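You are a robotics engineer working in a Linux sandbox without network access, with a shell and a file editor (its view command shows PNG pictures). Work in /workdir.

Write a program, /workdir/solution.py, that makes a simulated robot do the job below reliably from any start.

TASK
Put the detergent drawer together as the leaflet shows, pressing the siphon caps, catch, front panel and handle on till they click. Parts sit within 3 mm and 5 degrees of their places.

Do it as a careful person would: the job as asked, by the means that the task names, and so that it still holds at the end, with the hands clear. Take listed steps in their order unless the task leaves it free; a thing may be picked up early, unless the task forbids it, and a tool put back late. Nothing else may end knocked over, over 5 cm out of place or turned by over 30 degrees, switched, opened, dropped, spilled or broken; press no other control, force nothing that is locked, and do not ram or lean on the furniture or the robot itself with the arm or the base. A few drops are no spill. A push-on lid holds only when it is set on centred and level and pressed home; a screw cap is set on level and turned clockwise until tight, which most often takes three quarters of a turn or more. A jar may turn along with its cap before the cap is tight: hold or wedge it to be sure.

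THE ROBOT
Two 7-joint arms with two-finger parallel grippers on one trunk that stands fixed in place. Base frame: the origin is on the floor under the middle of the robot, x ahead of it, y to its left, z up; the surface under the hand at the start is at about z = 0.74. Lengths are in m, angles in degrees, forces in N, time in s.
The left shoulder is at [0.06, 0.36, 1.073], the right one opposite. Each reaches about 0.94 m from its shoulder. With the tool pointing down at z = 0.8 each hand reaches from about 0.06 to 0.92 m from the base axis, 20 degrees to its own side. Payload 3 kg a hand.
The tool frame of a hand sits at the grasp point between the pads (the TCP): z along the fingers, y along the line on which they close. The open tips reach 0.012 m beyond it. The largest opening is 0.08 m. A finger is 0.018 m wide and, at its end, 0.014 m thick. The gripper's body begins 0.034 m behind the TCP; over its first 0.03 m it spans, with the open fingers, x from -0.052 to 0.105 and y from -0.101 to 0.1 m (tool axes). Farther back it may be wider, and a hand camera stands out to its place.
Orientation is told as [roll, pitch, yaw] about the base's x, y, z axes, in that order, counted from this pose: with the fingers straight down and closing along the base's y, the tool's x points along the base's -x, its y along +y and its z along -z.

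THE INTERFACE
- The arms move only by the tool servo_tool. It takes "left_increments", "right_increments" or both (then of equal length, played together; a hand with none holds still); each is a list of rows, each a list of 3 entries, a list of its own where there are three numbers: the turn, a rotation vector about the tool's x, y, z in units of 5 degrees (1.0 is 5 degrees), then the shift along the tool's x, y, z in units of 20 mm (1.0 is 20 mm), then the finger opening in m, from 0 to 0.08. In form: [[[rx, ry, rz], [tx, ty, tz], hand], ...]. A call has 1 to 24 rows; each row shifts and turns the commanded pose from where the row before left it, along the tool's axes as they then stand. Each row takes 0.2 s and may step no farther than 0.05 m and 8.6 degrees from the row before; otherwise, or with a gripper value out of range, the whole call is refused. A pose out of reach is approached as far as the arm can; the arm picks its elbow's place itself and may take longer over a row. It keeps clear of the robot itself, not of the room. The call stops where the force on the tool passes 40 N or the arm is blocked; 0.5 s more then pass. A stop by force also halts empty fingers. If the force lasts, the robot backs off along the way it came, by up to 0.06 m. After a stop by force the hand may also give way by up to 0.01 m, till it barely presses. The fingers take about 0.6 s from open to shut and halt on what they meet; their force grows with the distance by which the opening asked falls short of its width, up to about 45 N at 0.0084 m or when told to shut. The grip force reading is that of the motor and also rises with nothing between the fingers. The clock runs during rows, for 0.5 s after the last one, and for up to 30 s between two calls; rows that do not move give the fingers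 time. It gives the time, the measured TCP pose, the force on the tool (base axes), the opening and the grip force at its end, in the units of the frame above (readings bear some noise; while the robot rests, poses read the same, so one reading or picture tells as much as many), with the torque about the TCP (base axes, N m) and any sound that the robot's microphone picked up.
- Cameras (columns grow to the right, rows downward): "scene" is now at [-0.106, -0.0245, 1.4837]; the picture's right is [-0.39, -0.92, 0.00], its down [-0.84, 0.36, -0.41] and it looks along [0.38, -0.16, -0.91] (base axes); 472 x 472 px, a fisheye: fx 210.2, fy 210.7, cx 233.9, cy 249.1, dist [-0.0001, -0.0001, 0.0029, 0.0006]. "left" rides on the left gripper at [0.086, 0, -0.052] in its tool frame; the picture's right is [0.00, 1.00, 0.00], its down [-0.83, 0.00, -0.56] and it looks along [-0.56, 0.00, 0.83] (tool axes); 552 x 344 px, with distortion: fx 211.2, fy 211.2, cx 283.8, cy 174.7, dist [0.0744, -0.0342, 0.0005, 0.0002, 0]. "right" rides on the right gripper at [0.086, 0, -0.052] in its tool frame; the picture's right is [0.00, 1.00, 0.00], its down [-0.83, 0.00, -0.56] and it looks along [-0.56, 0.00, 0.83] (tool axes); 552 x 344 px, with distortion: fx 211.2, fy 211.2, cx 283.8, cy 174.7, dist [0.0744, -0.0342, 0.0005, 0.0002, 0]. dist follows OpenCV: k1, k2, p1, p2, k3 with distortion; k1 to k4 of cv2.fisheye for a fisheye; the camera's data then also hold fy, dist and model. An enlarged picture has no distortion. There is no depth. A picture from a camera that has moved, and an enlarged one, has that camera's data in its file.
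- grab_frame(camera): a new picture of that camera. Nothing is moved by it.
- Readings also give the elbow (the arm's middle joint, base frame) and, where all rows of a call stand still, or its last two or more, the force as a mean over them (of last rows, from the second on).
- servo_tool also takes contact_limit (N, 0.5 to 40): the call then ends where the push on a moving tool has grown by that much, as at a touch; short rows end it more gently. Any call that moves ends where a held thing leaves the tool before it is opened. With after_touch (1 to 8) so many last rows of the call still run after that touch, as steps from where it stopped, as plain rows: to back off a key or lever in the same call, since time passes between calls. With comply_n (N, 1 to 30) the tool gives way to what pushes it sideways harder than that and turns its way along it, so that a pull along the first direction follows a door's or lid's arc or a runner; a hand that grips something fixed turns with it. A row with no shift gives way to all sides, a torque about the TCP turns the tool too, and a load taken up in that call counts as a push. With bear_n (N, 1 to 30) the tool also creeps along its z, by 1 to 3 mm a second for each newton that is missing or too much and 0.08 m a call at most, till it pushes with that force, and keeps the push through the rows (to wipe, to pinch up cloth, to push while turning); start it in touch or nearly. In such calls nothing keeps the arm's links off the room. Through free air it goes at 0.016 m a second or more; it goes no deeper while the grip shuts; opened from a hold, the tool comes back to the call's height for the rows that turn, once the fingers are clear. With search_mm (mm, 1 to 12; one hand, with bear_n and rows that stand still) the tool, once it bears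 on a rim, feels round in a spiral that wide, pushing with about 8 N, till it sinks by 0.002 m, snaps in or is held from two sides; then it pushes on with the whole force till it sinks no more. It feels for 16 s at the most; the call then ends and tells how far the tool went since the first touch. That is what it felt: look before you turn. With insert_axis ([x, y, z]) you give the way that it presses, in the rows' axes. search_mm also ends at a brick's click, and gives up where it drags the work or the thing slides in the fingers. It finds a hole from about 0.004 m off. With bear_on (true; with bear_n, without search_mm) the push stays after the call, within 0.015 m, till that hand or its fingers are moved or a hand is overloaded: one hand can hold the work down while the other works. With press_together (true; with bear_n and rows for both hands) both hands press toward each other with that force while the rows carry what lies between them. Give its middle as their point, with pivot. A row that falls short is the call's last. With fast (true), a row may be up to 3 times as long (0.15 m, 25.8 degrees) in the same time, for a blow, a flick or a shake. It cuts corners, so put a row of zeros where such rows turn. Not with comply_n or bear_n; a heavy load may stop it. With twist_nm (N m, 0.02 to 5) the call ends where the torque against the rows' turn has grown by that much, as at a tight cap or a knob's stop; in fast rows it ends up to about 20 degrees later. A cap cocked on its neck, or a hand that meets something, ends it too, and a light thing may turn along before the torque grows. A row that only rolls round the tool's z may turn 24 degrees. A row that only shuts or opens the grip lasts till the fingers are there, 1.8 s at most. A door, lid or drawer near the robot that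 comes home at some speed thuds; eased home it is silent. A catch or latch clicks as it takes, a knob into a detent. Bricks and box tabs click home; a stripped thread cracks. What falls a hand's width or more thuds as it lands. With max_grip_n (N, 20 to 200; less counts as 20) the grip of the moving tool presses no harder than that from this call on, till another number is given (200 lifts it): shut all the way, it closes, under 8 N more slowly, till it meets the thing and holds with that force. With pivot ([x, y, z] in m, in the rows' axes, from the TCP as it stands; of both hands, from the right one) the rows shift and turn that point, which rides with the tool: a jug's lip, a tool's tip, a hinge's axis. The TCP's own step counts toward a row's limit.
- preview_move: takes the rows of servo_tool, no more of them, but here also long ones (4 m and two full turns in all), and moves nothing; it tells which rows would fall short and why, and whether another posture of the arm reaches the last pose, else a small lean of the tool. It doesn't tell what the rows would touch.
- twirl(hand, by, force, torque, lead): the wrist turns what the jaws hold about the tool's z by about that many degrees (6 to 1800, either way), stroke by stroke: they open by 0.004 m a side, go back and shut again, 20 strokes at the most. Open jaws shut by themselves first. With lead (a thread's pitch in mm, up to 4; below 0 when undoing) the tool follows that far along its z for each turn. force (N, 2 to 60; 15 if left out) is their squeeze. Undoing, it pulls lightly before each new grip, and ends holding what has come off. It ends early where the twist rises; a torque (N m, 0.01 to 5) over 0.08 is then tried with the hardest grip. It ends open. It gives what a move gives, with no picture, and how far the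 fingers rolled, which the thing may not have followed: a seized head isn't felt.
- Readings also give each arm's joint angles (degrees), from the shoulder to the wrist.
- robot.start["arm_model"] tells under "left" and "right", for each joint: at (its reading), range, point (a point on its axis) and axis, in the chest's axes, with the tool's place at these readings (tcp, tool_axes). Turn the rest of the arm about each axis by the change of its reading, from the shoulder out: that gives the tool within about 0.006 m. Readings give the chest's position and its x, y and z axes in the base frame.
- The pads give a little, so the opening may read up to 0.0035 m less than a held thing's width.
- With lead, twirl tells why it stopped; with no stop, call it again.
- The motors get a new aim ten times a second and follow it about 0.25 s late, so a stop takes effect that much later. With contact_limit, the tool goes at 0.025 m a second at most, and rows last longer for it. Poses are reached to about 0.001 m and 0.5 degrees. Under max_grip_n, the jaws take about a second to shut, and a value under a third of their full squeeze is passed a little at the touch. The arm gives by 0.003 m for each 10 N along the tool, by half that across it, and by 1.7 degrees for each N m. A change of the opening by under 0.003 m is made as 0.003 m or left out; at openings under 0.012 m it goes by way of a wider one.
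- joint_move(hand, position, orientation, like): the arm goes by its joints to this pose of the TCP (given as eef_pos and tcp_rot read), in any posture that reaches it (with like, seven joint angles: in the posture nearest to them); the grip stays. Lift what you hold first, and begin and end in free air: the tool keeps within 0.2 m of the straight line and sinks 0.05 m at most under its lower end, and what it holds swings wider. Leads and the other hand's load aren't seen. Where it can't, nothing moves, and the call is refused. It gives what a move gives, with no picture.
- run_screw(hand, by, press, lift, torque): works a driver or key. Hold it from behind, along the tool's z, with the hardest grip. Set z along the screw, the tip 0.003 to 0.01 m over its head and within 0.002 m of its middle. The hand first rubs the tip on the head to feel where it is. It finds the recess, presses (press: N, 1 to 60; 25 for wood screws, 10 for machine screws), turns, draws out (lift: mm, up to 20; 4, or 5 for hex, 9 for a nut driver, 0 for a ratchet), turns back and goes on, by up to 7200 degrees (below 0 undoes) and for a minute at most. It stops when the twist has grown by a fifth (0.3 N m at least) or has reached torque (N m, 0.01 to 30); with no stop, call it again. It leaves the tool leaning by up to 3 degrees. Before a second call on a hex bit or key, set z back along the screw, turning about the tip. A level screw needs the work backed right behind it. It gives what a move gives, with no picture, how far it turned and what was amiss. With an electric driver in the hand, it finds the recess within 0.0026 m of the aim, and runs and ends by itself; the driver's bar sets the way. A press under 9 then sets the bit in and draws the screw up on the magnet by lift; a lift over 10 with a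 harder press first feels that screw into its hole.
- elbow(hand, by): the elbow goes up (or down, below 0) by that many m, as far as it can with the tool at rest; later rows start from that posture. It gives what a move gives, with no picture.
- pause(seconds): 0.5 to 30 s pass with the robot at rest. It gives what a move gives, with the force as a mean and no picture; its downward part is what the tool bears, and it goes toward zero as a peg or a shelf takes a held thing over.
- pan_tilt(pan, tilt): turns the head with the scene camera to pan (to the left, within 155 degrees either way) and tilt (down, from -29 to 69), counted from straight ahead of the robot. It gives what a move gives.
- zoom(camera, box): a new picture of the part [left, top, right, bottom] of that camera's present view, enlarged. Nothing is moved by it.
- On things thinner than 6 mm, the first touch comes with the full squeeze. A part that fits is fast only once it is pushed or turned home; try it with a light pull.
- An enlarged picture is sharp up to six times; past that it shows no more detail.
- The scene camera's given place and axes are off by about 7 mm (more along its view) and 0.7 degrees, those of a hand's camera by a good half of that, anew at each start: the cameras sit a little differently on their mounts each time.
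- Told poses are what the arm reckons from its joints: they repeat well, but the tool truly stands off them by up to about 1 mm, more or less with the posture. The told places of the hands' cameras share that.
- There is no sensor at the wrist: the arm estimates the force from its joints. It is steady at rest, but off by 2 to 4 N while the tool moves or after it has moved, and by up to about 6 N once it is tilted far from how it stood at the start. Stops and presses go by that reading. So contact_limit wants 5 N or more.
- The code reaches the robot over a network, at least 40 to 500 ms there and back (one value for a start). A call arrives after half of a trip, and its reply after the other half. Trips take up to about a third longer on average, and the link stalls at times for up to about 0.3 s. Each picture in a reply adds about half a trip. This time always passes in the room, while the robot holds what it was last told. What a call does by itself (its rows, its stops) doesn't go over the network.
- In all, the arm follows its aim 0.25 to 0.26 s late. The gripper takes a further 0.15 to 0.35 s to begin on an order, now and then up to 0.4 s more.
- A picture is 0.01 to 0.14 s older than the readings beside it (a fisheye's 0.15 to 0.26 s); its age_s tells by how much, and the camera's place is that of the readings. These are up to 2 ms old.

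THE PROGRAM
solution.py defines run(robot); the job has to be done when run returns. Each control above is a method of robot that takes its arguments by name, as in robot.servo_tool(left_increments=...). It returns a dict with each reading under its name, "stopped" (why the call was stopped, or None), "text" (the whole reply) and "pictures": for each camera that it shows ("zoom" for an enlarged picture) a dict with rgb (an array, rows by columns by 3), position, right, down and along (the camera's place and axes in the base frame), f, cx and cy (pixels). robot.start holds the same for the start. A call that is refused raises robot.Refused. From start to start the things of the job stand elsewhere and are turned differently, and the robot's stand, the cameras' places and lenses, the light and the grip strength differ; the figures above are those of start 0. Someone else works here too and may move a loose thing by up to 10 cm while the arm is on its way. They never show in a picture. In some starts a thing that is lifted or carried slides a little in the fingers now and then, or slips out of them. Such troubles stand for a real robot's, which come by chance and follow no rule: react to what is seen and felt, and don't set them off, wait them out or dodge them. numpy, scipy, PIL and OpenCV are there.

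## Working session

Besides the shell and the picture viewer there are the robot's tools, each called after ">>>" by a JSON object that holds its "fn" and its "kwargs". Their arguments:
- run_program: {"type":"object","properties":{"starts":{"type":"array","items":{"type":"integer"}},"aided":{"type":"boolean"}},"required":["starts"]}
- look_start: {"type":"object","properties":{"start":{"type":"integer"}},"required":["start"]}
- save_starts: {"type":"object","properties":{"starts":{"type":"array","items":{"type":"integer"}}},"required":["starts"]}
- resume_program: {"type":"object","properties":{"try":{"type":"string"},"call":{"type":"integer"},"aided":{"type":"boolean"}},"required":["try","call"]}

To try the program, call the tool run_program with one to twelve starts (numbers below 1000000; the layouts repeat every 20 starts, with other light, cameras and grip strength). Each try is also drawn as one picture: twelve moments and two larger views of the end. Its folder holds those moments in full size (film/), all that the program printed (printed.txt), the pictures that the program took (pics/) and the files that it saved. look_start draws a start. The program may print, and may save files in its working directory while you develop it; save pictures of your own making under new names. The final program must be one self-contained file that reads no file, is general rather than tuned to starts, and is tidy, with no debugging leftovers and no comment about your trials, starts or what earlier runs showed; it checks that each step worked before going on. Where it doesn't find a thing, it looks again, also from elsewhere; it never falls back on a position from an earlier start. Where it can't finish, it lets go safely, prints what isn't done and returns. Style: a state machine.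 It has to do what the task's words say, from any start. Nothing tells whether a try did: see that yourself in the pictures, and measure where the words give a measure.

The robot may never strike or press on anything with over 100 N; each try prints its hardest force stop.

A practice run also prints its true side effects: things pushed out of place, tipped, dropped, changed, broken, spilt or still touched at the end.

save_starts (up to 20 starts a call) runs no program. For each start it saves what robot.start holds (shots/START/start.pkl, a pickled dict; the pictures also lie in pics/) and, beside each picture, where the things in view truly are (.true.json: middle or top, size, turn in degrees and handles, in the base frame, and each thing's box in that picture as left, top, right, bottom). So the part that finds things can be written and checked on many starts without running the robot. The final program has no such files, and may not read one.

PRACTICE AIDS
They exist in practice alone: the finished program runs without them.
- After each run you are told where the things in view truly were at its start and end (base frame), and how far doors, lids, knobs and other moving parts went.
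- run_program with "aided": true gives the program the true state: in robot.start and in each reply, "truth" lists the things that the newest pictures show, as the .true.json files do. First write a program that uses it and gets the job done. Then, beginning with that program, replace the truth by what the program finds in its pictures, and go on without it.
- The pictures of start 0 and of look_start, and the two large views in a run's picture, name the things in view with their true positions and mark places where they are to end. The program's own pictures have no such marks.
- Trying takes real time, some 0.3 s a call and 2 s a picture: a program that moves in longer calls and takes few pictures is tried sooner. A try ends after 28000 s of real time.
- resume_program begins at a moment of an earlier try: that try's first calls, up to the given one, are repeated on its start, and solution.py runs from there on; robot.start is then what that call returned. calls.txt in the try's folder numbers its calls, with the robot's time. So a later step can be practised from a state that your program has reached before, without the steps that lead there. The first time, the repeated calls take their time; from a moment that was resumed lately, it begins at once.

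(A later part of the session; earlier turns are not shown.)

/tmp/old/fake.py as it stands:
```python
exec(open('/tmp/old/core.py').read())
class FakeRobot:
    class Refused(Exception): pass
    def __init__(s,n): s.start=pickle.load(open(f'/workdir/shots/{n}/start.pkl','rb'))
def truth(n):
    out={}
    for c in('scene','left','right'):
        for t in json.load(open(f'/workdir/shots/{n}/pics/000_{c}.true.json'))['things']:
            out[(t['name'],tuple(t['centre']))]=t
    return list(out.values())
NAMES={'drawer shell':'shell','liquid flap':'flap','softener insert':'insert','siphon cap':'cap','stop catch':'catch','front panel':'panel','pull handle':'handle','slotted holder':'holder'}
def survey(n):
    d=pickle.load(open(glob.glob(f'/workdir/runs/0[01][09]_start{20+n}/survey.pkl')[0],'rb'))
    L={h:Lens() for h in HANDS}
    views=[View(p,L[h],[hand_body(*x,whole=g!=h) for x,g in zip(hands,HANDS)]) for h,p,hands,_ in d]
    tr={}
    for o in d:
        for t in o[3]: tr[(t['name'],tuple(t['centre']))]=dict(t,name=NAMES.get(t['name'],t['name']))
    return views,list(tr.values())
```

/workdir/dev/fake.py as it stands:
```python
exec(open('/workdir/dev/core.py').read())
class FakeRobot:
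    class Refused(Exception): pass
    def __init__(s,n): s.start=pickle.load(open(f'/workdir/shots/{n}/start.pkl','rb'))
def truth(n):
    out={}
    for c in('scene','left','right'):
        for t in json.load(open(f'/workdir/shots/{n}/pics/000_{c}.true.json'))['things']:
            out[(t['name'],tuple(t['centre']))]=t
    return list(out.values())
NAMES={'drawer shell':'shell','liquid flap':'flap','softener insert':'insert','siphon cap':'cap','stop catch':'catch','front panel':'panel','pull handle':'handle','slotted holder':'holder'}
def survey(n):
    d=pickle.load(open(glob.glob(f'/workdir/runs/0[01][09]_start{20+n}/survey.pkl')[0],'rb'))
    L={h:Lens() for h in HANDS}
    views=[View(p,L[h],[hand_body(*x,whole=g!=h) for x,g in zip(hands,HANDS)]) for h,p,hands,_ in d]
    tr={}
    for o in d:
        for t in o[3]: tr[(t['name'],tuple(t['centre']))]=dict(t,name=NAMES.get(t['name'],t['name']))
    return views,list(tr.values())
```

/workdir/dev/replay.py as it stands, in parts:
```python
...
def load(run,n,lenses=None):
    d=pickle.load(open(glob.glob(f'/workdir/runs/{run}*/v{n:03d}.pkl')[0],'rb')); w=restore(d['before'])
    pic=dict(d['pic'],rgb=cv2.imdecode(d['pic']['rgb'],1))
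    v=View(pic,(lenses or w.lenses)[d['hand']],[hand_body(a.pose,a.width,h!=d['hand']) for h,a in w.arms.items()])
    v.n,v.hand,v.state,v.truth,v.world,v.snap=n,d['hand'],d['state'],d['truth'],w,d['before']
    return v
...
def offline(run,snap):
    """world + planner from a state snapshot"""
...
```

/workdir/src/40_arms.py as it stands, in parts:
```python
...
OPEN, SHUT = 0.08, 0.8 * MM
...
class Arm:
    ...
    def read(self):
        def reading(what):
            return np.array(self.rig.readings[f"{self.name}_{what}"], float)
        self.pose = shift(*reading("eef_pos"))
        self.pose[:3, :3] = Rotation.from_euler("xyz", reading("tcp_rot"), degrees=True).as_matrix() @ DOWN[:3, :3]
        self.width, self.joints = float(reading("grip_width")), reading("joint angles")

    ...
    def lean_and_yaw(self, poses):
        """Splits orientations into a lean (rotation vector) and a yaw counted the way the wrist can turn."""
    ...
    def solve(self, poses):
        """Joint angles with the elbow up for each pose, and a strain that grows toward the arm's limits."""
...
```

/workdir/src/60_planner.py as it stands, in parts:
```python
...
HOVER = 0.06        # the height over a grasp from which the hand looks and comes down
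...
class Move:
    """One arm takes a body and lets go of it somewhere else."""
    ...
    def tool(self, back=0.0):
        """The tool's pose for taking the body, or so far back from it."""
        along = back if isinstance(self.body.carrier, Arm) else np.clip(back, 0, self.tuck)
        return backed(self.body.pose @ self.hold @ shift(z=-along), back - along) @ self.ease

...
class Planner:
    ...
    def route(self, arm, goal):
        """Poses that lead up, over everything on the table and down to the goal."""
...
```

```bash
cd /workdir && sed -n 150,160p runs/037_start243/calls.txt; ls runs/037_start243/film runs/037_start243/pics | head -60; cat dev/pic.py; cat dev/over.py; cat dev/replay.py
```

```text
150 346.1 s servo_tool
151 346.2 s grab_frame
152 351.9 s servo_tool
153 352.9 s servo_tool
154 353.0 s grab_frame
155 368.1 s servo_tool
156 372.3 s servo_tool
157 377.8 s servo_tool
158 379.2 s servo_tool
159 383.0 s servo_tool
160 383.1 s grab_frame
runs/037_start243/film:
00_0s.png
01_49s.png
02_79s.png
03_117s.png
04_179s.png
05_281s.png
06_346s.png
07_488s.png
08_684s.png
09_897s.png
10_995s.png
11_1134s.png

runs/037_start243/pics:
000_left.json
000_left.png
000_right.json
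000_right.png
000_scene.json
000_scene.png
003_left.json
003_left.png
004_right.json
004_right.png
008_left.json
008_left.png
009_right.json
009_right.png
012_left.json
012_left.png
017_left.json
017_left.png
023_right.json
023_right.png
028_right.json
028_right.png
031_left.json
031_left.png
044_left.json
044_left.png
045_left.json
045_left.png
047_zoom.json
047_zoom.png
055_left.json
055_left.png
058_left.json
058_left.png
069_left.json
069_left.png
073_left.json
073_left.png
078_left.json
078_left.png
082_left.json
082_left.png
087_left.json
087_left.png
095_left.json
"""usage: pic.py RUN n[,n..] [stepindex|x,y,z] [size]  -> /tmp/o.png, crops of logged views with the model drawn in"""
exec(open('/workdir/dev/replay.py').read())
ims=[]; run=sys.argv[1]; size=int(sys.argv[4]) if len(sys.argv)>4 else 220
for n in sys.argv[2].split(','):
    v=load(run,int(n)); w=v.world
    if len(sys.argv)>3:
        c=np.array([float(x) for x in sys.argv[3].split(',')]) if ',' in sys.argv[3] else w.steps[int(sys.argv[3])].part.centre()
        p=v.project(c[None])[0][0]; im=cv2.resize(cv2.getRectSubPix(np.ascontiguousarray(v.rgb),(size,size*3//4),tuple(map(float,p))),(440,330),interpolation=cv2.INTER_CUBIC)
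    else: im=np.ascontiguousarray(v.rgb)
    cv2.putText(im,n,(3,12),0,0.45,(255,255,0),1); ims.append(im)
pack(ims,'/tmp/o.png',1330)
"""usage: over.py RUN SNAP n,n [scale] -> /tmp/o.png: logged views with the model of that snapshot drawn in"""
exec(open('/workdir/dev/replay.py').read())
run,snap=sys.argv[1:3]; ims=[]
d=pickle.load(open(sorted(glob.glob('/workdir/runs/'+run+'*/'+snap+'*.pkl'))[0],'rb')); w=restore(d)
for n in sys.argv[3].split(','):
    v=load(run,int(n)); ims.append(overlay(v,everything(w),float(sys.argv[4]) if len(sys.argv)>4 else 1.3,n))
pack(ims,'/tmp/o.png',1500)
exec(open('/workdir/dev/fake.py').read())
class FakeArm:
    def __init__(s,name,st): s.name=name; s.aim,s.opening,s.pose,s.width=st
def restore(snap,layout=None):
    w=World(); w.shell.pose=snap['shell']; w.holder.pose=snap['holder']; w.leaflet=[Body(SHAPES['leaflet'],p) for p in snap['leaflet']]
    w.arms={h:FakeArm(h,a) for h,a in zip(HANDS,snap['arms'])}
    w.lenses={h:Lens(*[x.copy() for x in l]) for h,l in zip(HANDS,snap['lens'])}
    car={None:None,'shell':w.shell,'holder':w.holder,**w.arms}
    for s,p,d in zip(w.steps,snap['parts'],snap['done']):
        s.part=p and Body(s.kind.shape,p[1],car[p[0]]); s.done=d
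    for s,a in zip(w.steps,snap.get('askew',[])): s.askew=a
    return w
def load(run,n,lenses=None):
    d=pickle.load(open(glob.glob(f'/workdir/runs/{run}*/v{n:03d}.pkl')[0],'rb')); w=restore(d['before'])
    pic=dict(d['pic'],rgb=cv2.imdecode(d['pic']['rgb'],1))
    v=View(pic,(lenses or w.lenses)[d['hand']],[hand_body(a.pose,a.width,h!=d['hand']) for h,a in w.arms.items()])
    v.n,v.hand,v.state,v.truth,v.world,v.snap=n,d['hand'],d['state'],d['truth'],w,d['before']
    return v
def everything(w): return w.known()+[s.part for s in w.steps if s.part and s.part not in w.known()]
def offline(run,snap):
    """world + planner from a state snapshot"""
    folder=glob.glob('/workdir/runs/'+run+'*')[0]; d=pickle.load(open(sorted(glob.glob(folder+'/'+snap+'*.pkl'))[0],'rb')); n=int(re.search(r'start(\d+)',folder)[1])%20
    w=restore(d); w.table=t=Table.__new__(Table); t.chart=Chart([]); t.to_edge=np.load(f'/workdir/dev/worlds/edge{n}.npy')
    t.clutter=[Body(Shape([p/MM],step=8.0),pose) for p,pose in d.get('clutter') or []]
    rig=Rig(FakeRobot(n))
    for a,s in zip(rig.arms,d['arms']): a.aim=a.pose=s[0]
    return w,Planner(rig,w)
```

View /workdir/runs/037_start243/film.png

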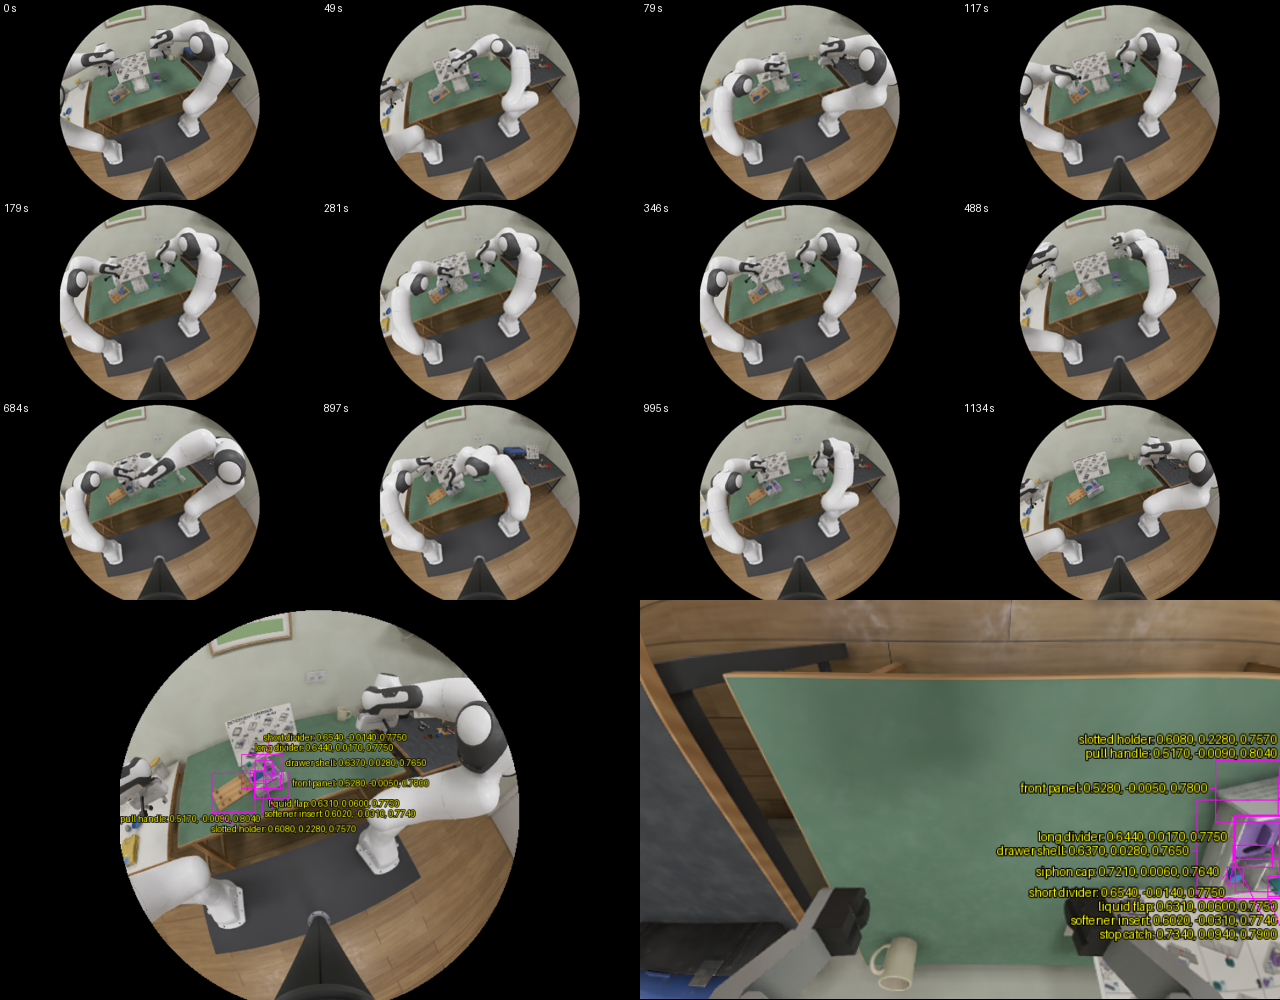

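```bash
cd /workdir && cat > /tmp/a.py <<'E'
exec(open('/workdir/dev/replay.py').read())
np.set_printoptions(precision=2, suppress=True, linewidth=200)
def show(T): return '[%.1f %.1f %.1f | %.1f %.1f %.1f]' % (*(T[:3, 3] * 1000), *Rotation.from_matrix(T[:3, :3]).as_euler('xyz', degrees=True))
for f in sorted(glob.glob('/workdir/runs/037_start243/s1[2-7]*.pkl')):
    d=pickle.load(open(f,'rb')); print(f[-20:], [ (show(a[0]),show(a[2])) for a in d['arms'][:1]], show(d['arms'][1][2]), show(d['shell']))
for n in range(39,54):
    d=pickle.load(open(f'/workdir/runs/037_start243/v{n:03d}.pkl','rb')); b=d['before']; print(n,d['hand'],d['state'],b['call'],[(show(a[2])) for a in b['arms']])
w,p=offline('037_start243','s154_plan')
d=pickle.load(open('/workdir/runs/037_start243/s154_plan.pkl','rb')); m=d['move']
arm=p.rig.arms[0]; body=w.steps[m[1]].part
mv=Move(arm,body,m[2],m[6],m[3],m[8],0)
arm.opening=OPEN
path=p.route(arm,mv.tool(HOVER)); J,S=arm.solve(path)
print(arm.limits)
for a,j,s in zip(path,J,S): print(show(a),j,'%.1f'%s, arm.lean_and_yaw(a)[1].round())
E
python3 /tmp/a.py
```

```text
43/s121_approach.pkl [('[613.1 86.0 796.7 | 159.4 -13.8 -162.4]', '[613.8 85.4 798.1 | 159.0 -14.0 -162.2]')] [603.0 -354.0 915.1 | 179.8 12.1 -100.2] [648.0 -78.3 740.4 | -0.0 0.0 -90.0]
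rt243/s125_grasp.pkl [('[612.0 92.3 841.8 | 158.5 -13.6 -162.2]', '[612.9 94.6 845.2 | 159.6 -13.2 -162.6]')] [603.3 -354.1 914.9 | 179.8 12.1 -100.2] [648.0 -78.3 740.4 | -0.0 0.0 -90.0]
art243/s125_plan.pkl [('[612.0 92.3 841.8 | 158.5 -13.6 -162.2]', '[612.9 94.6 845.2 | 159.6 -13.2 -162.6]')] [603.3 -354.1 914.9 | 179.8 12.1 -100.2] [648.0 -78.3 740.4 | -0.0 0.0 -90.0]
art243/s136_plan.pkl [('[623.0 169.0 911.8 | 180.0 -16.0 120.0]', '[623.4 171.9 914.4 | -179.9 -14.6 119.8]')] [603.2 -353.9 914.9 | 179.8 12.1 -100.2] [648.0 -78.3 740.4 | -0.0 0.0 -90.0]
t243/s136_search.pkl [('[623.0 169.0 911.8 | 180.0 -16.0 120.0]', '[623.4 171.9 914.4 | -179.9 -14.6 119.8]')] [603.2 -353.9 914.9 | 179.8 12.1 -100.2] [648.0 -78.3 740.4 | -0.0 0.0 -90.0]
43/s138_approach.pkl [('[666.3 71.5 802.4 | 159.8 7.9 -170.0]', '[667.8 72.8 807.7 | 161.0 8.5 -170.0]')] [603.0 -353.8 915.0 | 179.8 12.1 -100.2] [648.0 -78.3 740.4 | -0.0 0.0 -90.0]
rt243/s144_grasp.pkl [('[669.7 64.2 857.3 | 160.1 8.2 -170.0]', '[669.9 64.9 858.5 | 161.1 8.4 -169.9]')] [603.2 -353.9 914.9 | 179.8 12.1 -100.2] [648.0 -78.3 740.4 | -0.0 0.0 -90.0]
art243/s144_plan.pkl [('[669.7 64.2 857.3 | 160.1 8.2 -170.0]', '[669.9 64.9 858.5 | 161.1 8.4 -169.9]')] [603.2 -353.9 914.9 | 179.8 12.1 -100.2] [648.0 -78.3 740.4 | -0.0 0.0 -90.0]
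art243/s154_plan.pkl [('[631.8 145.3 911.8 | 180.0 -16.0 -80.0]', '[632.5 147.3 911.0 | 180.0 -16.7 -79.9]')] [603.4 -353.9 914.8 | 179.8 12.1 -100.2] [648.0 -78.3 740.4 | -0.0 0.0 -90.0]
t243/s154_search.pkl [('[631.8 145.3 911.8 | 180.0 -16.0 -80.0]', '[632.5 147.3 911.0 | 180.0 -16.7 -79.9]')] [603.4 -353.9 914.8 | 179.8 12.1 -100.2] [648.0 -78.3 740.4 | -0.0 0.0 -90.0]
43/s156_approach.pkl [('[665.3 76.6 805.0 | -160.9 -8.8 9.7]', '[665.3 76.6 805.0 | -160.9 -8.8 9.7]')] [603.5 -353.8 915.1 | 179.8 12.2 -100.2] [648.0 -78.3 740.4 | -0.0 0.0 -90.0]
art243/s165_plan.pkl [('[700.0 280.0 1080.0 | 180.0 -15.0 110.0]', '[701.0 278.2 1082.4 | -179.8 -15.5 110.1]')] [700.4 -279.9 1079.7 | 179.9 -15.1 -110.0] [650.3 -10.2 740.0 | 0.0 -0.0 -78.6]
t243/s165_survey.pkl [('[700.0 280.0 1080.0 | 180.0 -15.0 110.0]', '[701.0 278.2 1082.4 | -179.8 -15.5 110.1]')] [700.4 -279.9 1079.7 | 179.9 -15.1 -110.0] [650.3 -10.2 740.0 | 0.0 -0.0 -78.6]
43/s167_approach.pkl [('[665.1 76.3 800.1 | -160.0 -1.8 12.3]', '[665.8 76.4 800.8 | -159.3 -1.8 12.7]')] [700.2 -279.8 1079.8 | 179.9 -15.1 -110.1] [650.3 -10.2 740.0 | 0.0 -0.0 -78.6]
rt243/s172_grasp.pkl [('[658.3 105.9 840.2 | -160.4 -2.3 12.4]', '[658.3 106.1 840.8 | -160.4 -2.3 12.2]')] [700.5 -280.3 1079.7 | 179.9 -15.1 -110.1] [650.3 -10.2 740.0 | 0.0 -0.0 -78.6]
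art243/s172_plan.pkl [('[658.3 105.9 840.2 | -160.4 -2.3 12.4]', '[658.3 106.1 840.8 | -160.4 -2.3 12.2]')] [700.5 -280.3 1079.7 | 179.9 -15.1 -110.1] [650.3 -10.2 740.0 | 0.0 -0.0 -78.6]
39 left search 136 ['[623.4 171.9 914.4 | -179.9 -14.6 119.8]', '[603.2 -353.9 914.9 | 179.8 12.1 -100.2]']
40 left approach 138 ['[667.8 72.8 807.7 | 161.0 8.5 -170.0]', '[603.0 -353.8 915.0 | 179.8 12.1 -100.2]']
41 left search 146 ['[568.9 138.5 896.9 | -179.1 4.0 -160.1]', '[603.5 -353.8 915.1 | 179.8 12.1 -100.2]']
42 left search 149 ['[643.1 165.6 911.3 | 179.3 -15.8 20.1]', '[603.6 -353.7 914.9 | 179.8 12.1 -100.2]']
43 left search 151 ['[623.0 172.5 910.9 | -179.9 -15.1 120.0]', '[603.5 -353.9 914.8 | 179.8 12.1 -100.2]']
44 left search 154 ['[632.5 147.3 911.0 | 180.0 -16.7 -79.9]', '[603.4 -353.9 914.8 | 179.8 12.1 -100.2]']
45 left survey 160 ['[620.8 217.7 1081.6 | 179.6 -25.2 -179.6]', '[620.0 -220.6 1080.2 | 179.9 -25.1 -179.8]']
46 right survey 161 ['[620.8 217.7 1081.6 | 179.6 -25.2 -179.6]', '[620.0 -220.6 1080.2 | 179.9 -25.1 -179.8]']
47 left survey 164 ['[701.0 278.2 1082.4 | -179.8 -15.5 110.1]', '[700.4 -279.9 1079.7 | 179.9 -15.1 -110.0]']
48 right survey 165 ['[701.0 278.2 1082.4 | -179.8 -15.5 110.1]', '[700.4 -279.9 1079.7 | 179.9 -15.1 -110.0]']
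49 left approach 167 ['[665.8 76.4 800.8 | -159.3 -1.8 12.7]', '[700.2 -279.8 1079.8 | 179.9 -15.1 -110.1]']
50 left search 175 ['[692.9 165.2 898.3 | -179.9 3.9 0.0]', '[700.5 -280.1 1079.8 | 179.9 -15.1 -110.0]']
51 left search 178 ['[614.5 164.8 911.9 | 180.0 -16.0 180.0]', '[700.5 -280.3 1079.7 | 179.9 -15.1 -110.1]']
52 left search 180 ['[625.5 151.2 912.5 | -179.8 -15.7 -99.8]', '[700.4 -280.2 1079.8 | 179.9 -15.1 -110.0]']
53 left search 183 ['[626.0 178.1 912.2 | 179.8 -16.1 99.9]', '[700.4 -280.3 1079.7 | 179.9 -15.1 -110.1]']
[[-164.  164.]
 [ -99.   99.]
 [-164.  164.]
 [   6.  174.]
 [-164.  164.]
 [ -33.  179.]
 [-209.  119.]]
[631.8 145.3 911.8 | 180.0 -16.0 -80.0] [ 18.51  20.03   0.14 118.84  24.34  35.8   99.45] 0.1 100.0
[631.8 145.3 911.8 | 180.0 -16.0 -80.0] [ 18.51  20.03   0.14 118.84  24.34  35.8   99.45] 0.1 100.0
[632.7 143.4 911.0 | -177.8 -14.8 -87.8] [ 18.81  20.33   0.13 118.48  22.52  35.73  93.72] 0.0 93.0
[633.6 141.5 910.1 | -175.9 -13.4 -95.4] [ 19.11  20.64   0.12 118.11  20.69  35.71  88.  ] 0.0 85.0
[634.5 139.6 909.3 | -174.3 -11.7 -103.0] [ 19.39  20.95   0.11 117.71  18.85  35.73  82.28] 0.0 78.0
[635.4 137.6 908.4 | -173.2 -9.9 -110.4] [ 19.68  21.28   0.1  117.3   17.01  35.81  76.56] 0.0 70.0
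[636.4 135.7 907.6 | -172.4 -8.0 -117.8] [ 19.96  21.61   0.09 116.86  15.18  35.94  70.83] 0.0 63.0
[637.3 133.8 906.8 | -172.0 -6.0 -125.2] [ 20.23  21.95   0.08 116.39  13.36  36.12  65.09] 0.0 55.0
[638.2 131.9 905.9 | -171.9 -4.2 -132.5] [ 20.51  22.3    0.07 115.91  11.55  36.35  59.33] 0.0 48.0
[639.1 130.0 905.1 | -172.2 -2.4 -139.9] [ 20.79  22.66   0.06 115.4    9.77  36.63  53.55] 0.0 40.0
[640.0 128.0 904.2 | -172.8 -0.7 -147.2] [ 21.06  23.03   0.05 114.87   8.01  36.96  47.74] 0.0 33.0
[640.9 126.1 903.4 | -173.7 0.7 -154.6] [ 21.34  23.41   0.04 114.31   6.27  37.34  41.91] 0.0 25.0
[641.8 124.2 902.5 | -174.8 1.9 -162.0] [ 21.62  23.8    0.03 113.73   4.58  37.77  36.04] 0.0 18.0
[642.7 122.3 901.7 | -176.1 2.8 -169.5] [ 21.91  24.2    0.02 113.13   2.91  38.24  30.14] 0.0 10.0
[643.7 120.4 900.8 | -177.5 3.4 -176.9] [ 22.19  24.61   0.01 112.5    1.29  38.75  24.2 ] 0.0 3.0
[644.6 118.4 900.0 | -179.0 3.7 175.6] [ 22.49  25.03  -0.   111.85  -0.3   39.31  18.21] 0.0 -4.0
[645.5 116.5 899.1 | 179.5 3.6 168.0] [ 22.78  25.46  -0.01 111.19  -1.84  39.91  12.19] 0.0 -12.0
[646.4 114.6 898.3 | 178.0 3.2 160.5] [ 23.08  25.9   -0.02 110.49  -3.33  40.55   6.12] 0.0 -19.0
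[647.3 112.7 897.4 | 176.7 2.5 153.1] [ 23.39  26.36  -0.02 109.78  -4.79  41.22   0.01] 0.0 -27.0
[648.2 110.7 896.6 | 175.5 1.5 145.6] [ 23.7   26.82  -0.03 109.05  -6.19  41.94  -6.14] 0.0 -34.0
[649.1 108.8 895.7 | 174.5 0.3 138.2] [ 24.02  27.3   -0.04 108.3   -7.55  42.68 -12.35] 0.0 -42.0
[650.0 106.9 894.9 | 173.8 -1.2 130.8] [ 24.34  27.79  -0.04 107.53  -8.87  43.46 -18.6 ] 0.0 -49.0
[651.0 105.0 894.0 | 173.4 -2.8 123.4] [ 24.66  28.28  -0.05 106.74 -10.14  44.27 -24.89] 0.0 -57.0
[651.9 103.1 893.2 | 173.3 -4.5 116.1] [ 24.99  28.8   -0.05 105.93 -11.36  45.11 -31.23] 0.0 -64.0
[652.8 101.1 892.3 | 173.5 -6.3 108.7] [ 25.33  29.32  -0.06 105.1  -12.54  45.98 -37.62] 0.0 -72.0
[653.7 99.2 891.5 | 174.2 -8.1 101.3] [ 25.67  29.86  -0.06 104.25 -13.68  46.87 -44.04] 0.0 -79.0
[654.6 97.3 890.6 | 175.1 -9.8 93.8] [ 26.01  30.41  -0.07 103.39 -14.78  47.79 -50.52] 0.0 -87.0
[655.5 95.4 889.8 | 176.5 -11.4 86.3] [ 26.36  30.97  -0.07 102.51 -15.84  48.73 -57.03] 0.0 -94.0
[656.4 93.5 889.0 | 178.1 -12.8 78.7] [ 26.71  31.54  -0.07 101.61 -16.86  49.69 -63.59] 0.0 -102.0
[657.3 91.5 888.1 | -179.9 -13.9 71.0] [ 27.07  32.13  -0.08 100.69 -17.84  50.68 -70.19] 0.0 -109.0
[658.3 89.6 887.3 | -177.6 -14.7 63.3] [ 27.42  32.73  -0.08  99.75 -18.79  51.68 -76.83] 0.0 -116.0
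[659.2 87.7 886.4 | -175.1 -15.2 55.5] [ 27.78  33.35  -0.08  98.79 -19.71  52.71 -83.51] 0.0 -124.0
[660.1 85.8 885.6 | -172.5 -15.2 47.6] [ 28.14  33.98  -0.08  97.82 -20.59  53.75 -90.23] 0.0 -131.0
[661.0 83.9 884.7 | -169.8 -14.8 39.9] [ 28.51  34.63  -0.09  96.83 -21.44  54.81 -96.98] 0.0 -139.0
[661.9 81.9 883.9 | -167.1 -14.0 32.1] [  28.88   35.29   -0.1    95.81  -22.26   55.88 -103.78] 0.0 -146.0
[662.8 80.0 883.0 | -164.5 -12.7 24.5] [  29.25   35.97   -0.1    94.78  -23.05   56.98 -110.61] 0.0 -154.0
[663.7 78.1 882.2 | -162.0 -11.0 17.1] [  29.62   36.66   -0.11   93.73  -23.82   58.08 -117.47] 0.0 -161.0
[664.6 76.2 881.3 | -159.8 -8.8 9.8] [  29.99   37.37   -0.12   92.65  -24.56   59.2  -124.37] 0.0 -169.0
[664.6 76.2 881.3 | -159.8 -8.8 9.8] [  29.99   37.37   -0.12   92.65  -24.56   59.2  -124.37] 0.0 -169.0
[664.6 76.2 839.2 | -159.8 -8.8 9.8] [  29.78   41.44   -0.14   92.36  -25.61   55.7  -122.65] 0.0 -169.0
[664.6 76.2 797.0 | -159.8 -8.8 9.8] [  29.59   45.97   -0.17   91.22  -26.71   52.59 -121.  ] 0.0 -169.0
```

```bash
cd /workdir && python3 dev/pic.py 037_start243 15,16,17,18,19,25 0.63,0.157,0.763 200 && cp /tmp/o.png /tmp/o1.png && python3 dev/over.py 037_start243 s064_plan 15,16,17,18 1.3; cat src/25_kinds.py; sed -n 262,310p src/60_planner.py
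```

```text
@dataclass(eq=False)
class Kind:
    """What is known of one kind of part. Lengths are in mm."""
    shape: Shape
    grips: list                 # (middle of the pads, axis of closing, width); the first is the plain one, for seating
    turns: tuple = (0, 180)     # yaws that leave it looking the same
    rests: list = ()            # the attitudes it rests in on the table, each with the yaws to try
    falls: list = ()            # further such attitudes, which only a fall brings about
    stand: np.ndarray = None    # a plate's place in the holder
    entry: float = 0.0          # how far above its seat it first meets the drawer
    loose: float = 0.0          # how far above its seat it may be let go
    bite: float = 0.0           # for a part that clicks: below this height it is in its guides
    detour: tuple = ()          # (backward offset, height) points that it passes on its way down
    crown: tuple = ()           # where fingertips can press it home

    @property
    def is_plate(self):
        return self.stand is not None

    def lying(self):
        """The attitudes in which it rests on a side."""
        return [rest @ turn("z", spin) for rest, _ in self.rests if lean_of(rest) > 45 for spin in self.turns]

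    def standing(self):
        """The upright attitude, if it can stand on its own."""
        return [rest for rest, _ in self.rests if rest[2, 2] > 0.9]

    def nearest(self, pose, to):
        """Of the poses in which the part looks the same, the one that is turned the least from the other."""
        return min((pose @ turn("z", spin) for spin in self.turns), key=lambda same: gap(same, to)[1])

    def distinct(self, bodies, count):
        """The first so many of the bodies that differ clearly from each other."""
        kept = []
        for body in bodies:
            alike = (np.linalg.norm(body.centre() - other.centre()) < 0.25 * self.shape.radius
                     and gap(self.nearest(body.pose, other.pose), other.pose)[1] < 30 for other in kept)
            if len(kept) < count and not any(alike):
                kept.append(body)
        return kept


def rests(*attitudes):
    return [(turn(axis, degrees), np.arange(0, span, 15)) for axis, degrees, span in attitudes]


def plate_kind(name, stand, entry, half, tab, depth):
    """A plate may be pinched by its faces near the rim, or from edge to edge."""
    grips = [((0, 0, z), "y", 3) for z in (depth, 57)] + [((half - 7, 0, 22), "y", 3)]
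    grips += [((x, 0, z), "y", 3) for x in (half - 9, 0.55 * half) for z in (7, 38)]
    grips += [((x, 0, 31), "z", 62) for x in (0, 12)] + [((x, 0, 22.5), "z", 45) for x in np.arange(tab + 12, half, 19)]
    grips += [((0, 0, z), "x", 2 * half) for z in (9, 22, 35) if half < 35]
    return Kind(SHAPES[name], grips, rests=rests(("x", 90, 360)), stand=stand, entry=entry, loose=26, crown=(0, 0, 62))


SHELL = Kind(SHAPES["shell"], turns=(0,),
             grips=[((x, y, 45), "x", 3) for x in (-78.5, 78.5) for y in (-80, -35, 35, 80)]
             + [((x, y, 45), "y", 3) for x, y in ((-22, -108.5), (-6, 108.5), (50, 108.5))])
KINDS = {
    "long divider": plate_kind("long divider", shift(0, 0, 0.01), 46, 106.5, 21, 57),
    "flap": plate_kind("flap", shift(-0.058, -0.055, 0.01), 62, 43, 21.5, 51),
    "short divider": plate_kind("short divider", shift(0.0575, -0.055, 0.01), 62, 31, 17, 51),
    "cap": Kind(SHAPES["cap"], [((0, 0, 27.5), "x", 21), ((0, 0, 12), "x", 16), ((0, 0, 16.5), "z", 33)],
                tuple(range(0, 360, 30)), rests(("x", 0, 1), ("x", 85, 360), ("x", 180, 1)),
                entry=24, loose=12, bite=17, crown=(0, 0, 33)),
    "insert": Kind(SHAPES["insert"],
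                   [((0, 0, 54.5), "x", 4), ((0, 0, 24), "x", 60), ((0, 30, 36), "x", 62), ((28.4, 0, 7), "x", 3),
                    ((28.4, 0, 17), "y", 64), ((0, 44, 40.5), "z", 3)],
                   rests=rests(("x", 0, 180), ("y", 88.5, 360)), falls=rests(("y", 148.2, 360), ("x", 62.9, 360)),
                   entry=46, loose=20, crown=(0, 0, 60)),
    "catch": Kind(SHAPES["catch"],
                  [((0, 0, 20), "y", 16), ((0, 0, 22), "x", 28), ((0, 0, 12), "y", 16), ((0, 0, 15.5), "z", 31)],
                  rests=rests(("x", 0, 180), ("x", 90, 360), ("y", 90, 360)),
                  entry=17, loose=8, bite=12, crown=(0, 0, 31)),
    "panel": Kind(SHAPES["panel"],
                  [((0, 0, 46.5), "y", 7), ((0, 0, 26.5), "z", 53), ((0, 0, 7), "y", 7)]
                  + [((side * 67.25, 0, 66), "x", 55.5) for side in (-1, 1)]
                  + [((side * x, 0, z), "y", 7) for side in (-1, 1) for x, z in ((52, 69), (86, 69), (86, 9))],
                  (0,), rests(("x", 0, 360), ("x", 90, 360), ("x", -90, 360)), stand=shift(0, 0.055, 0.01),
                  entry=48, loose=28, bite=34, crown=(0, 0, 53),
                  detour=((-2, 52), (-2, 45), (2, 45), (2, 44.5), (1, 38))),
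    "handle": Kind(SHAPES["handle"],
                   [((x, 0, 20), "y", 29) for x in (0, -25, 25)] + [((x, 0, 13), "yz", 39) for x in (-25, 25)]
                   + [grip for x in (0, -32, 32) for grip in (((x, 8, 14), "z", 28), ((x, 8, 7), "y", 13))],
                   (0,), rests(("x", 0, 360), ("x", -90, 360), ("x", 180, 360)), rests(("x", 48.4, 360)),
                   entry=28, loose=12, bite=20, crown=(0, 8, 28)),
}

# The leaflet's steps: the picture that shows it, the part, and its seat in the frame of the shell (front toward -y).
LEAFLET = [
    (2, "long divider", shift(0.012, 0, 0.004) @ turn("z", 90)),
    (3, "flap", shift(-0.03325, 0, 0.004)),
    (3, "short divider", shift(0.04525, 0, 0.004)),
    (4, "cap", shift(0.045, 0.07, 0.007)),
    (4, "cap", shift(0.045, -0.055, 0.007)),
    (5, "insert", shift(0.04525, -0.05425, 0.004)),
    (6, "catch", shift(-0.035, 0.1085, 0.033)),
    (7, "panel", shift(0, -0.12125, 0.002)),
    (8, "handle", shift(0, -0.12925, 0.05)),
]
            awkward = sum(((a.distance_to(spots) - 0.56) / 0.14) ** 2 for a in (arm, finisher))
            awkward -= 20 * np.minimum(spare, 0.08)
            awkward += 1.5 * (np.linalg.norm(spots - body.centre(), axis=1) + np.linalg.norm(spots - seat, axis=1))
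            landings = self.landings(step.kind, [pick for pick in picks if pick.arm is arm], attitudes)
            tries = [(cost + awkward[i], pick, *(resting(shape, pose, *spots[i, :2], yaw) for pose in (held, attitude)))
                     for cost, pick, held, attitude in landings
                     for i in np.argsort(awkward)[:30:3] for yaw in range(0, 360, 30)]
            if tries:
                strain = strains(arm, [goal @ pick.hold for _, pick, goal, _ in tries])
                options += [replace(pick, cost=cost + s, goal=goal, rest=rest)
                            for (cost, pick, goal, rest), s in zip(tries, strain) if s < 2.5]
        offered = []
        for move in sorted(options, key=lambda move: move.cost):
            fresh = all(np.dot(gap(move.rest, rest), (1 / 0.08, 1 / 70)) > 1 for rest in offered)
            if fresh and has_room(move.goal @ move.hold, move.opening, others):
                offered.append(move.rest)
                yield move

    def meeting(self, pick, take):
        """The body's pose in the air at which both arms hold it with the least strain, and that strain."""
        mine, theirs = pick.hold[:3, 2], take.hold[:3, 2]
        leftward, up = unit(theirs - mine) * pick.arm.side, -unit(mine + theirs)
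        frame = shift(*(pick.hold + take.hold)[:3, 3] / 2)
        frame[:3, :3] = np.c_[np.cross(leftward, up), leftward, up]
        tries = itertools.product((0.5, 0.58, 0.66), (0, -25, 25), (0, -15, -30, 15), (0, -12, 12))
        poses = np.array([shift(x, 0, TABLE + 0.24) @ turn("z", yaw) @ turn("y", roll) @ turn("x", tip) @ inv(frame)
                          for x, yaw, roll, tip in tries])
        strain = strains(pick.arm, poses @ pick.hold) + strains(take.arm, poses @ take.hold)
        strain += strains(take.arm, poses @ take.hold @ shift(z=-2 * HOVER))
        return poses[strain.argmin()], strain.min()

    def hand_overs(self, kind, picks, plain):
        """Ways to go on from these picks and hold the part out to the other hand, the best first."""
        takes = [(pads @ shift(z=-PAD), width, (lean_of(pads) / 18) ** 2 + (number > 0))
                 for pads, width, number in pad_poses(kind, 1 if plain else None)
                 if is_plain(pads) or (not plain and pads[2, 2] < -0.6)]
        pairs = [(pick.cost + cost + 6 * along ** 2, pick, hold, width)
                 for pick in picks[:120] for hold, width, cost in takes
                 if -0.75 < (along := pick.hold[:3, 2] @ hold[:3, 2]) < 0.6]
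        for cost, pick, hold, width in sorted(pairs, key=lambda pair: pair[0])[:20000]:
            giver, opening = [hand_body(pick.hold, pick.opening)], min(OPEN, width + EASY.slack)
            stages = (hand_body(hold, opening), hand_body(hold @ shift(z=-HOVER), OPEN))
            if (all(clearance(hand, giver, 0.014) > 0.012 for hand in stages)
                    and clearance(stages[0], [Body(kind.shape, np.eye(4))]) > 2 * MM):
                take = Move(self.rig.other(pick.arm), pick.body, hold, np.eye(4), width, opening, cost)
                goal, strain = self.meeting(pick, take)
                yield replace(pick, goal=goal, rest=goal, then=take) if strain < self.limits.strain else None

    def onward(self, step, body, picks, stops):
```

View /tmp/o1.png

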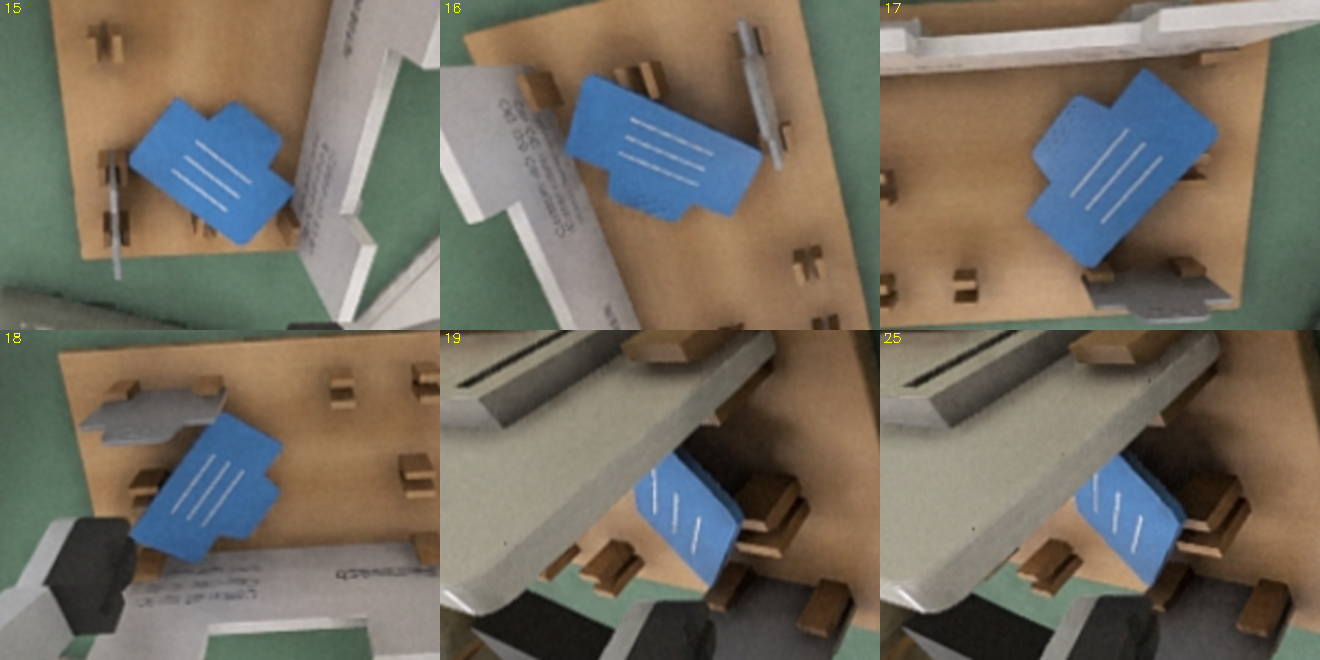

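```bash
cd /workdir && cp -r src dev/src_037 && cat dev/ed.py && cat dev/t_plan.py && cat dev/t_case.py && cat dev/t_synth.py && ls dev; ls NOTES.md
```

```text
def sub(p,*pairs):
    p='/workdir/'+p; s=open(p).read()
    for a,b in zip(pairs[::2],pairs[1::2]):
        assert a in s,(p,a)
        s=s.replace(a,b)
    open(p,'w').write(s)
def between(p,a,b,new):
    p='/workdir/'+p; s=open(p).read(); i=s.index(a); j=s.index(b,i+1) if b else len(s)
    open(p,'w').write(s[:i]+new+s[j:])
exec(open('/workdir/dev/fake.py').read())
def load_world(n):
    d=pickle.load(open(f'/workdir/dev/worlds/{n}.pkl','rb')); _,tr=survey(n)
    w=World(); w.table=d['table']; w.leaflet=[Body(SHAPES['leaflet'],p) for p in d['leaflet']]
    T={t['name']:t for t in tr}
    w.shell.pose=on_table(*T['shell']['centre'][:2],T['shell']['yaw'])@shift(0,.0035,0); w.holder.pose=on_table(*T['holder']['centre'][:2],T['holder']['yaw'])
    caps=[t for t in tr if t['name']=='cap']
    for s,p in zip(w.steps,d['parts']):
        if s.kind.stand is None:
            t=T[s.name] if s.name!='cap' else min(caps,key=lambda t:np.hypot(*(p[:2,3]-t['centre'][:2])))
            if s.name=='cap' or t['tilt']>5:
                b=Body(s.kind.shape,p); b.pose=shift(*(t['centre'][:2]-b.centre()[:2]))@p; s.part=b
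            else: s.part=Body(s.kind.shape,on_table(*t['centre'][:2],t['yaw']))
    w.table.clutter=[c for c in w.table.clutter if all(np.linalg.norm((c.centre()-s.part.centre())[:2])>0.05 for s in w.steps)]
    return w
def simulate(n,w,verbose=False):
    rig=Rig(FakeRobot(n)); P=Planner(rig,w); out=[]; t0=time.time()
    for s in w.steps:
        for k in range(6):
            t1=time.time(); m=P.plan(s)
            if m is None: out.append('FAIL '+s.name); break
            body=m.body
            if body is w.shell: out.append('SLIDE(%s %.0f,%.0f,%.0f %.0fs)'%(m.arm.name[0],*((m.goal-w.shell.pose)[:2,3]*100),heading(inv(w.shell.pose)@m.goal),time.time()-t1))
            elif body is not s.part: out.append('CLEAR')
            tag=m.arm.name[0].upper()+'%.0f'%lean_of(body.pose@m.hold)
            if m.then: out.append('HAND(%s %.0f/%.0f)'%(tag,lean_of(m.goal@m.hold),lean_of(m.goal@m.then.hold))); body.pose=m.goal; m=m.then; tag=m.arm.name[0].upper()
            if m.goal is None:
                s.part.carrier=w.shell; s.part.local=m.rest; s.done=True
                out.append('%s:%s>%.0f'%(s.name[:3],tag,lean_of(s.part.pose@m.hold))+('(%.1f)'%m.cost if m.cost>1.5 else '')); break
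            if body is not w.shell: out.append('[%s>%.0f %.2f,%.2f]'%(tag,lean_of(m.goal@m.hold),*m.rest[:2,3]))
            body.pose=m.rest
        if not s.done: s.part.carrier=w.shell; s.part.local=s.seat; s.done=True
    return ' '.join(out)+' %.0fs'%(time.time()-t0)
if __name__=='__main__':
    for n in (map(int,sys.argv[1:]) if len(sys.argv)>1 else range(20)):
        print(n,simulate(n,load_world(n)),flush=True)
"""usage: t_case.py RUN:SNAP:STEPINDEX ...  plans from logged snapshots"""
exec(open('/workdir/dev/replay.py').read())
def describe(m,w):
    if m is None: return 'NO PLAN'
    if m.body is w.shell: return 'slide'
    if not m.width: return 'drag %s %s'%(m.arm.name,((m.goal-m.body.pose)[:2,3]*1e3).round())
    s="%s %s w%.0f lean %.0f ease %.0f hold %s"%([x.name for x in w.steps if x.part is m.body][0],m.arm.name[0],m.width*1e3,lean_of(m.tool()),gap(m.ease,np.eye(4))[1],show(m.hold))
    if m.then: return s+' HAND %.0f/%.0f at %s -> %s %s'%(lean_of(m.goal@m.hold),lean_of(m.goal@m.then.hold),(m.goal[:3,3]*100).round(),show(m.then.hold),'seat early %.0f'%(m.then.early*1e3) if m.then.goal is None else 'down')
    return s+(' seat early %.0f'%(m.early*1e3) if m.goal is None else ' down '+show(m.rest))
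if __name__=='__main__':
  for a in sys.argv[1:]:
    run,snap,idx=a.split(':'); w,P=offline(run,snap); s=w.steps[int(idx)]; t=time.time()
    if s.askew and (np.abs(apply(inv(w.shell.pose),s.part.centre()))<w.shell.shape.high)[:2].all(): s.part.ride(w.shell)
    m=P.plan(s); print(a,s.name,describe(m,w),'easy' if P.limits is EASY else 'TIGHT','%.0fs'%(time.time()-t),flush=True)
"""usage: t_synth.py FROM TO | -s SEED...  plans synthetic layouts offline"""
__name__='x'
exec(open('/workdir/dev/t_plan.py').read())
import signal
def synth(seed):
    g=np.random.default_rng(seed); a=seed%20; w=load_world(a); s0=w.shell.pose; h0=w.holder.pose
    while True:
        w.shell.pose=on_table(*(s0[:2,3]+g.uniform(-.025,.025,2)),g.uniform(0,360)); w.holder.pose=on_table(*(h0[:2,3]+g.uniform(-.03,.03,2)),g.uniform(-112,-64))
        if clearance(w.shell,[w.holder],.1)>.022 and clearance(w.shell,w.leaflet,.1)>.038 and clearance(w.holder,w.leaflet,.1)>.03: break
    loose=[(i,s) for i,s in enumerate(w.steps) if not s.kind.is_plate]
    for i,s in loose: s.part=None
    for i,s in loose:
        lying={3:.7,4:.15,6:.3}.get(i,0)>g.random()
        while True:
            b=BASE[g.integers(20)]; p=b.steps[i].part.centre()[:2]-b.shell.pose[:2,3]+w.shell.pose[:2,3]+g.uniform(-.03,.03,2)
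            body=Body(s.kind.shape,resting(s.kind.shape,s.kind.rests[1 if lying else 0][0],*p,g.uniform(0,360)))
            if clearance(body,w.obstacles(),.05)>.014 and w.table.inland(body.corners()).min()>.03 and min(np.hypot(p[0]-.06,abs(p[1])-.36),9)<.87: break
        s.part=body
    return a,w
BASE=[load_world(n) for n in range(20)]
def alarm(*a): raise TimeoutError
signal.signal(signal.SIGALRM,alarm)
if len(sys.argv)>1 and sys.argv[1]!='-n':
  for seed in (map(int,sys.argv[2:]) if sys.argv[1]=='-s' else range(int(sys.argv[1]),int(sys.argv[2]))):
    a,w=synth(seed); signal.alarm(150)
    try: print(seed,simulate(a,w),flush=True)
    except TimeoutError: print(seed,'TIMEOUT at',next(s.name for s in w.steps if not s.done),flush=True)
    signal.alarm(0)
build.py
cal0.py
cal1.pkl
cal1.py
cal2.pkl
core.py
drops.py
ed.py
exp1.py
exp1_data.py
exp2.py
exp3.py
exp4.py
exp5.py
fake.py
inhand.py
inject.py
insert_only.py
log.py
lost.sh
meas.py
mont.py
one_step.py
over.py
pic.py
plates_only.py
replay.py
res.sh
resume.py
resume_at.txt
resume_test.py
small_only.py
src_016
src_019
src_021
src_022b
src_029
src_030
src_033
src_034
src_036
src_037
summ.py
survey_cal.pkl
t_cal.py
t_cant.py
t_case.py
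t_clues.py
t_find.py
t_lost.py
t_lost2.py
t_lost3.py
t_plan.py
t_search.py
t_synth.py
t_tint.py
t_why.py
t_world.py
worlds
xlib.py
NOTES.md
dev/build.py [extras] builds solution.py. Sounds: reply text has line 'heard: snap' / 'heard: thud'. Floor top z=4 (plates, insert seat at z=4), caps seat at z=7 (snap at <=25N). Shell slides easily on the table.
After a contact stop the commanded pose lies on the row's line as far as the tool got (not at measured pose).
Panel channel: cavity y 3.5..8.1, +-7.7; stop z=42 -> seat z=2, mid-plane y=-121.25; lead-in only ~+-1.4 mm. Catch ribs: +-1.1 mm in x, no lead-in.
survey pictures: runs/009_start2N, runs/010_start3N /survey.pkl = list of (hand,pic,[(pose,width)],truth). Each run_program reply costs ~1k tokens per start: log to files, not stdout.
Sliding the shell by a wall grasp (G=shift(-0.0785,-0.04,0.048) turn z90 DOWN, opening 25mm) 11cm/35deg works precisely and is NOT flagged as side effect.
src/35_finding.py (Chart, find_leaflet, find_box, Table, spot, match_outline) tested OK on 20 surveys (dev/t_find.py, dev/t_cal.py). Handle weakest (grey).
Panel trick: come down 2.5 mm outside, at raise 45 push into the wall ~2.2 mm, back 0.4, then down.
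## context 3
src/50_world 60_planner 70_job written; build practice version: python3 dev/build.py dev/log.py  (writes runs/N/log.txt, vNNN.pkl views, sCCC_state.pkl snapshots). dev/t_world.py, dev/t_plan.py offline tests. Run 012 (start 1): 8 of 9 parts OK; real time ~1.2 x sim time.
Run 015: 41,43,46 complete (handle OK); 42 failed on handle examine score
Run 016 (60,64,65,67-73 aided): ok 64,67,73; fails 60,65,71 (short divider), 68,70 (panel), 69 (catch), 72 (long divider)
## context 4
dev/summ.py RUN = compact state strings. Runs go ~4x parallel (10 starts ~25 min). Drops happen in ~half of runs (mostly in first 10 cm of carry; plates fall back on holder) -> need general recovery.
Panel needs the wall trick (jams on wall top at 48).
```

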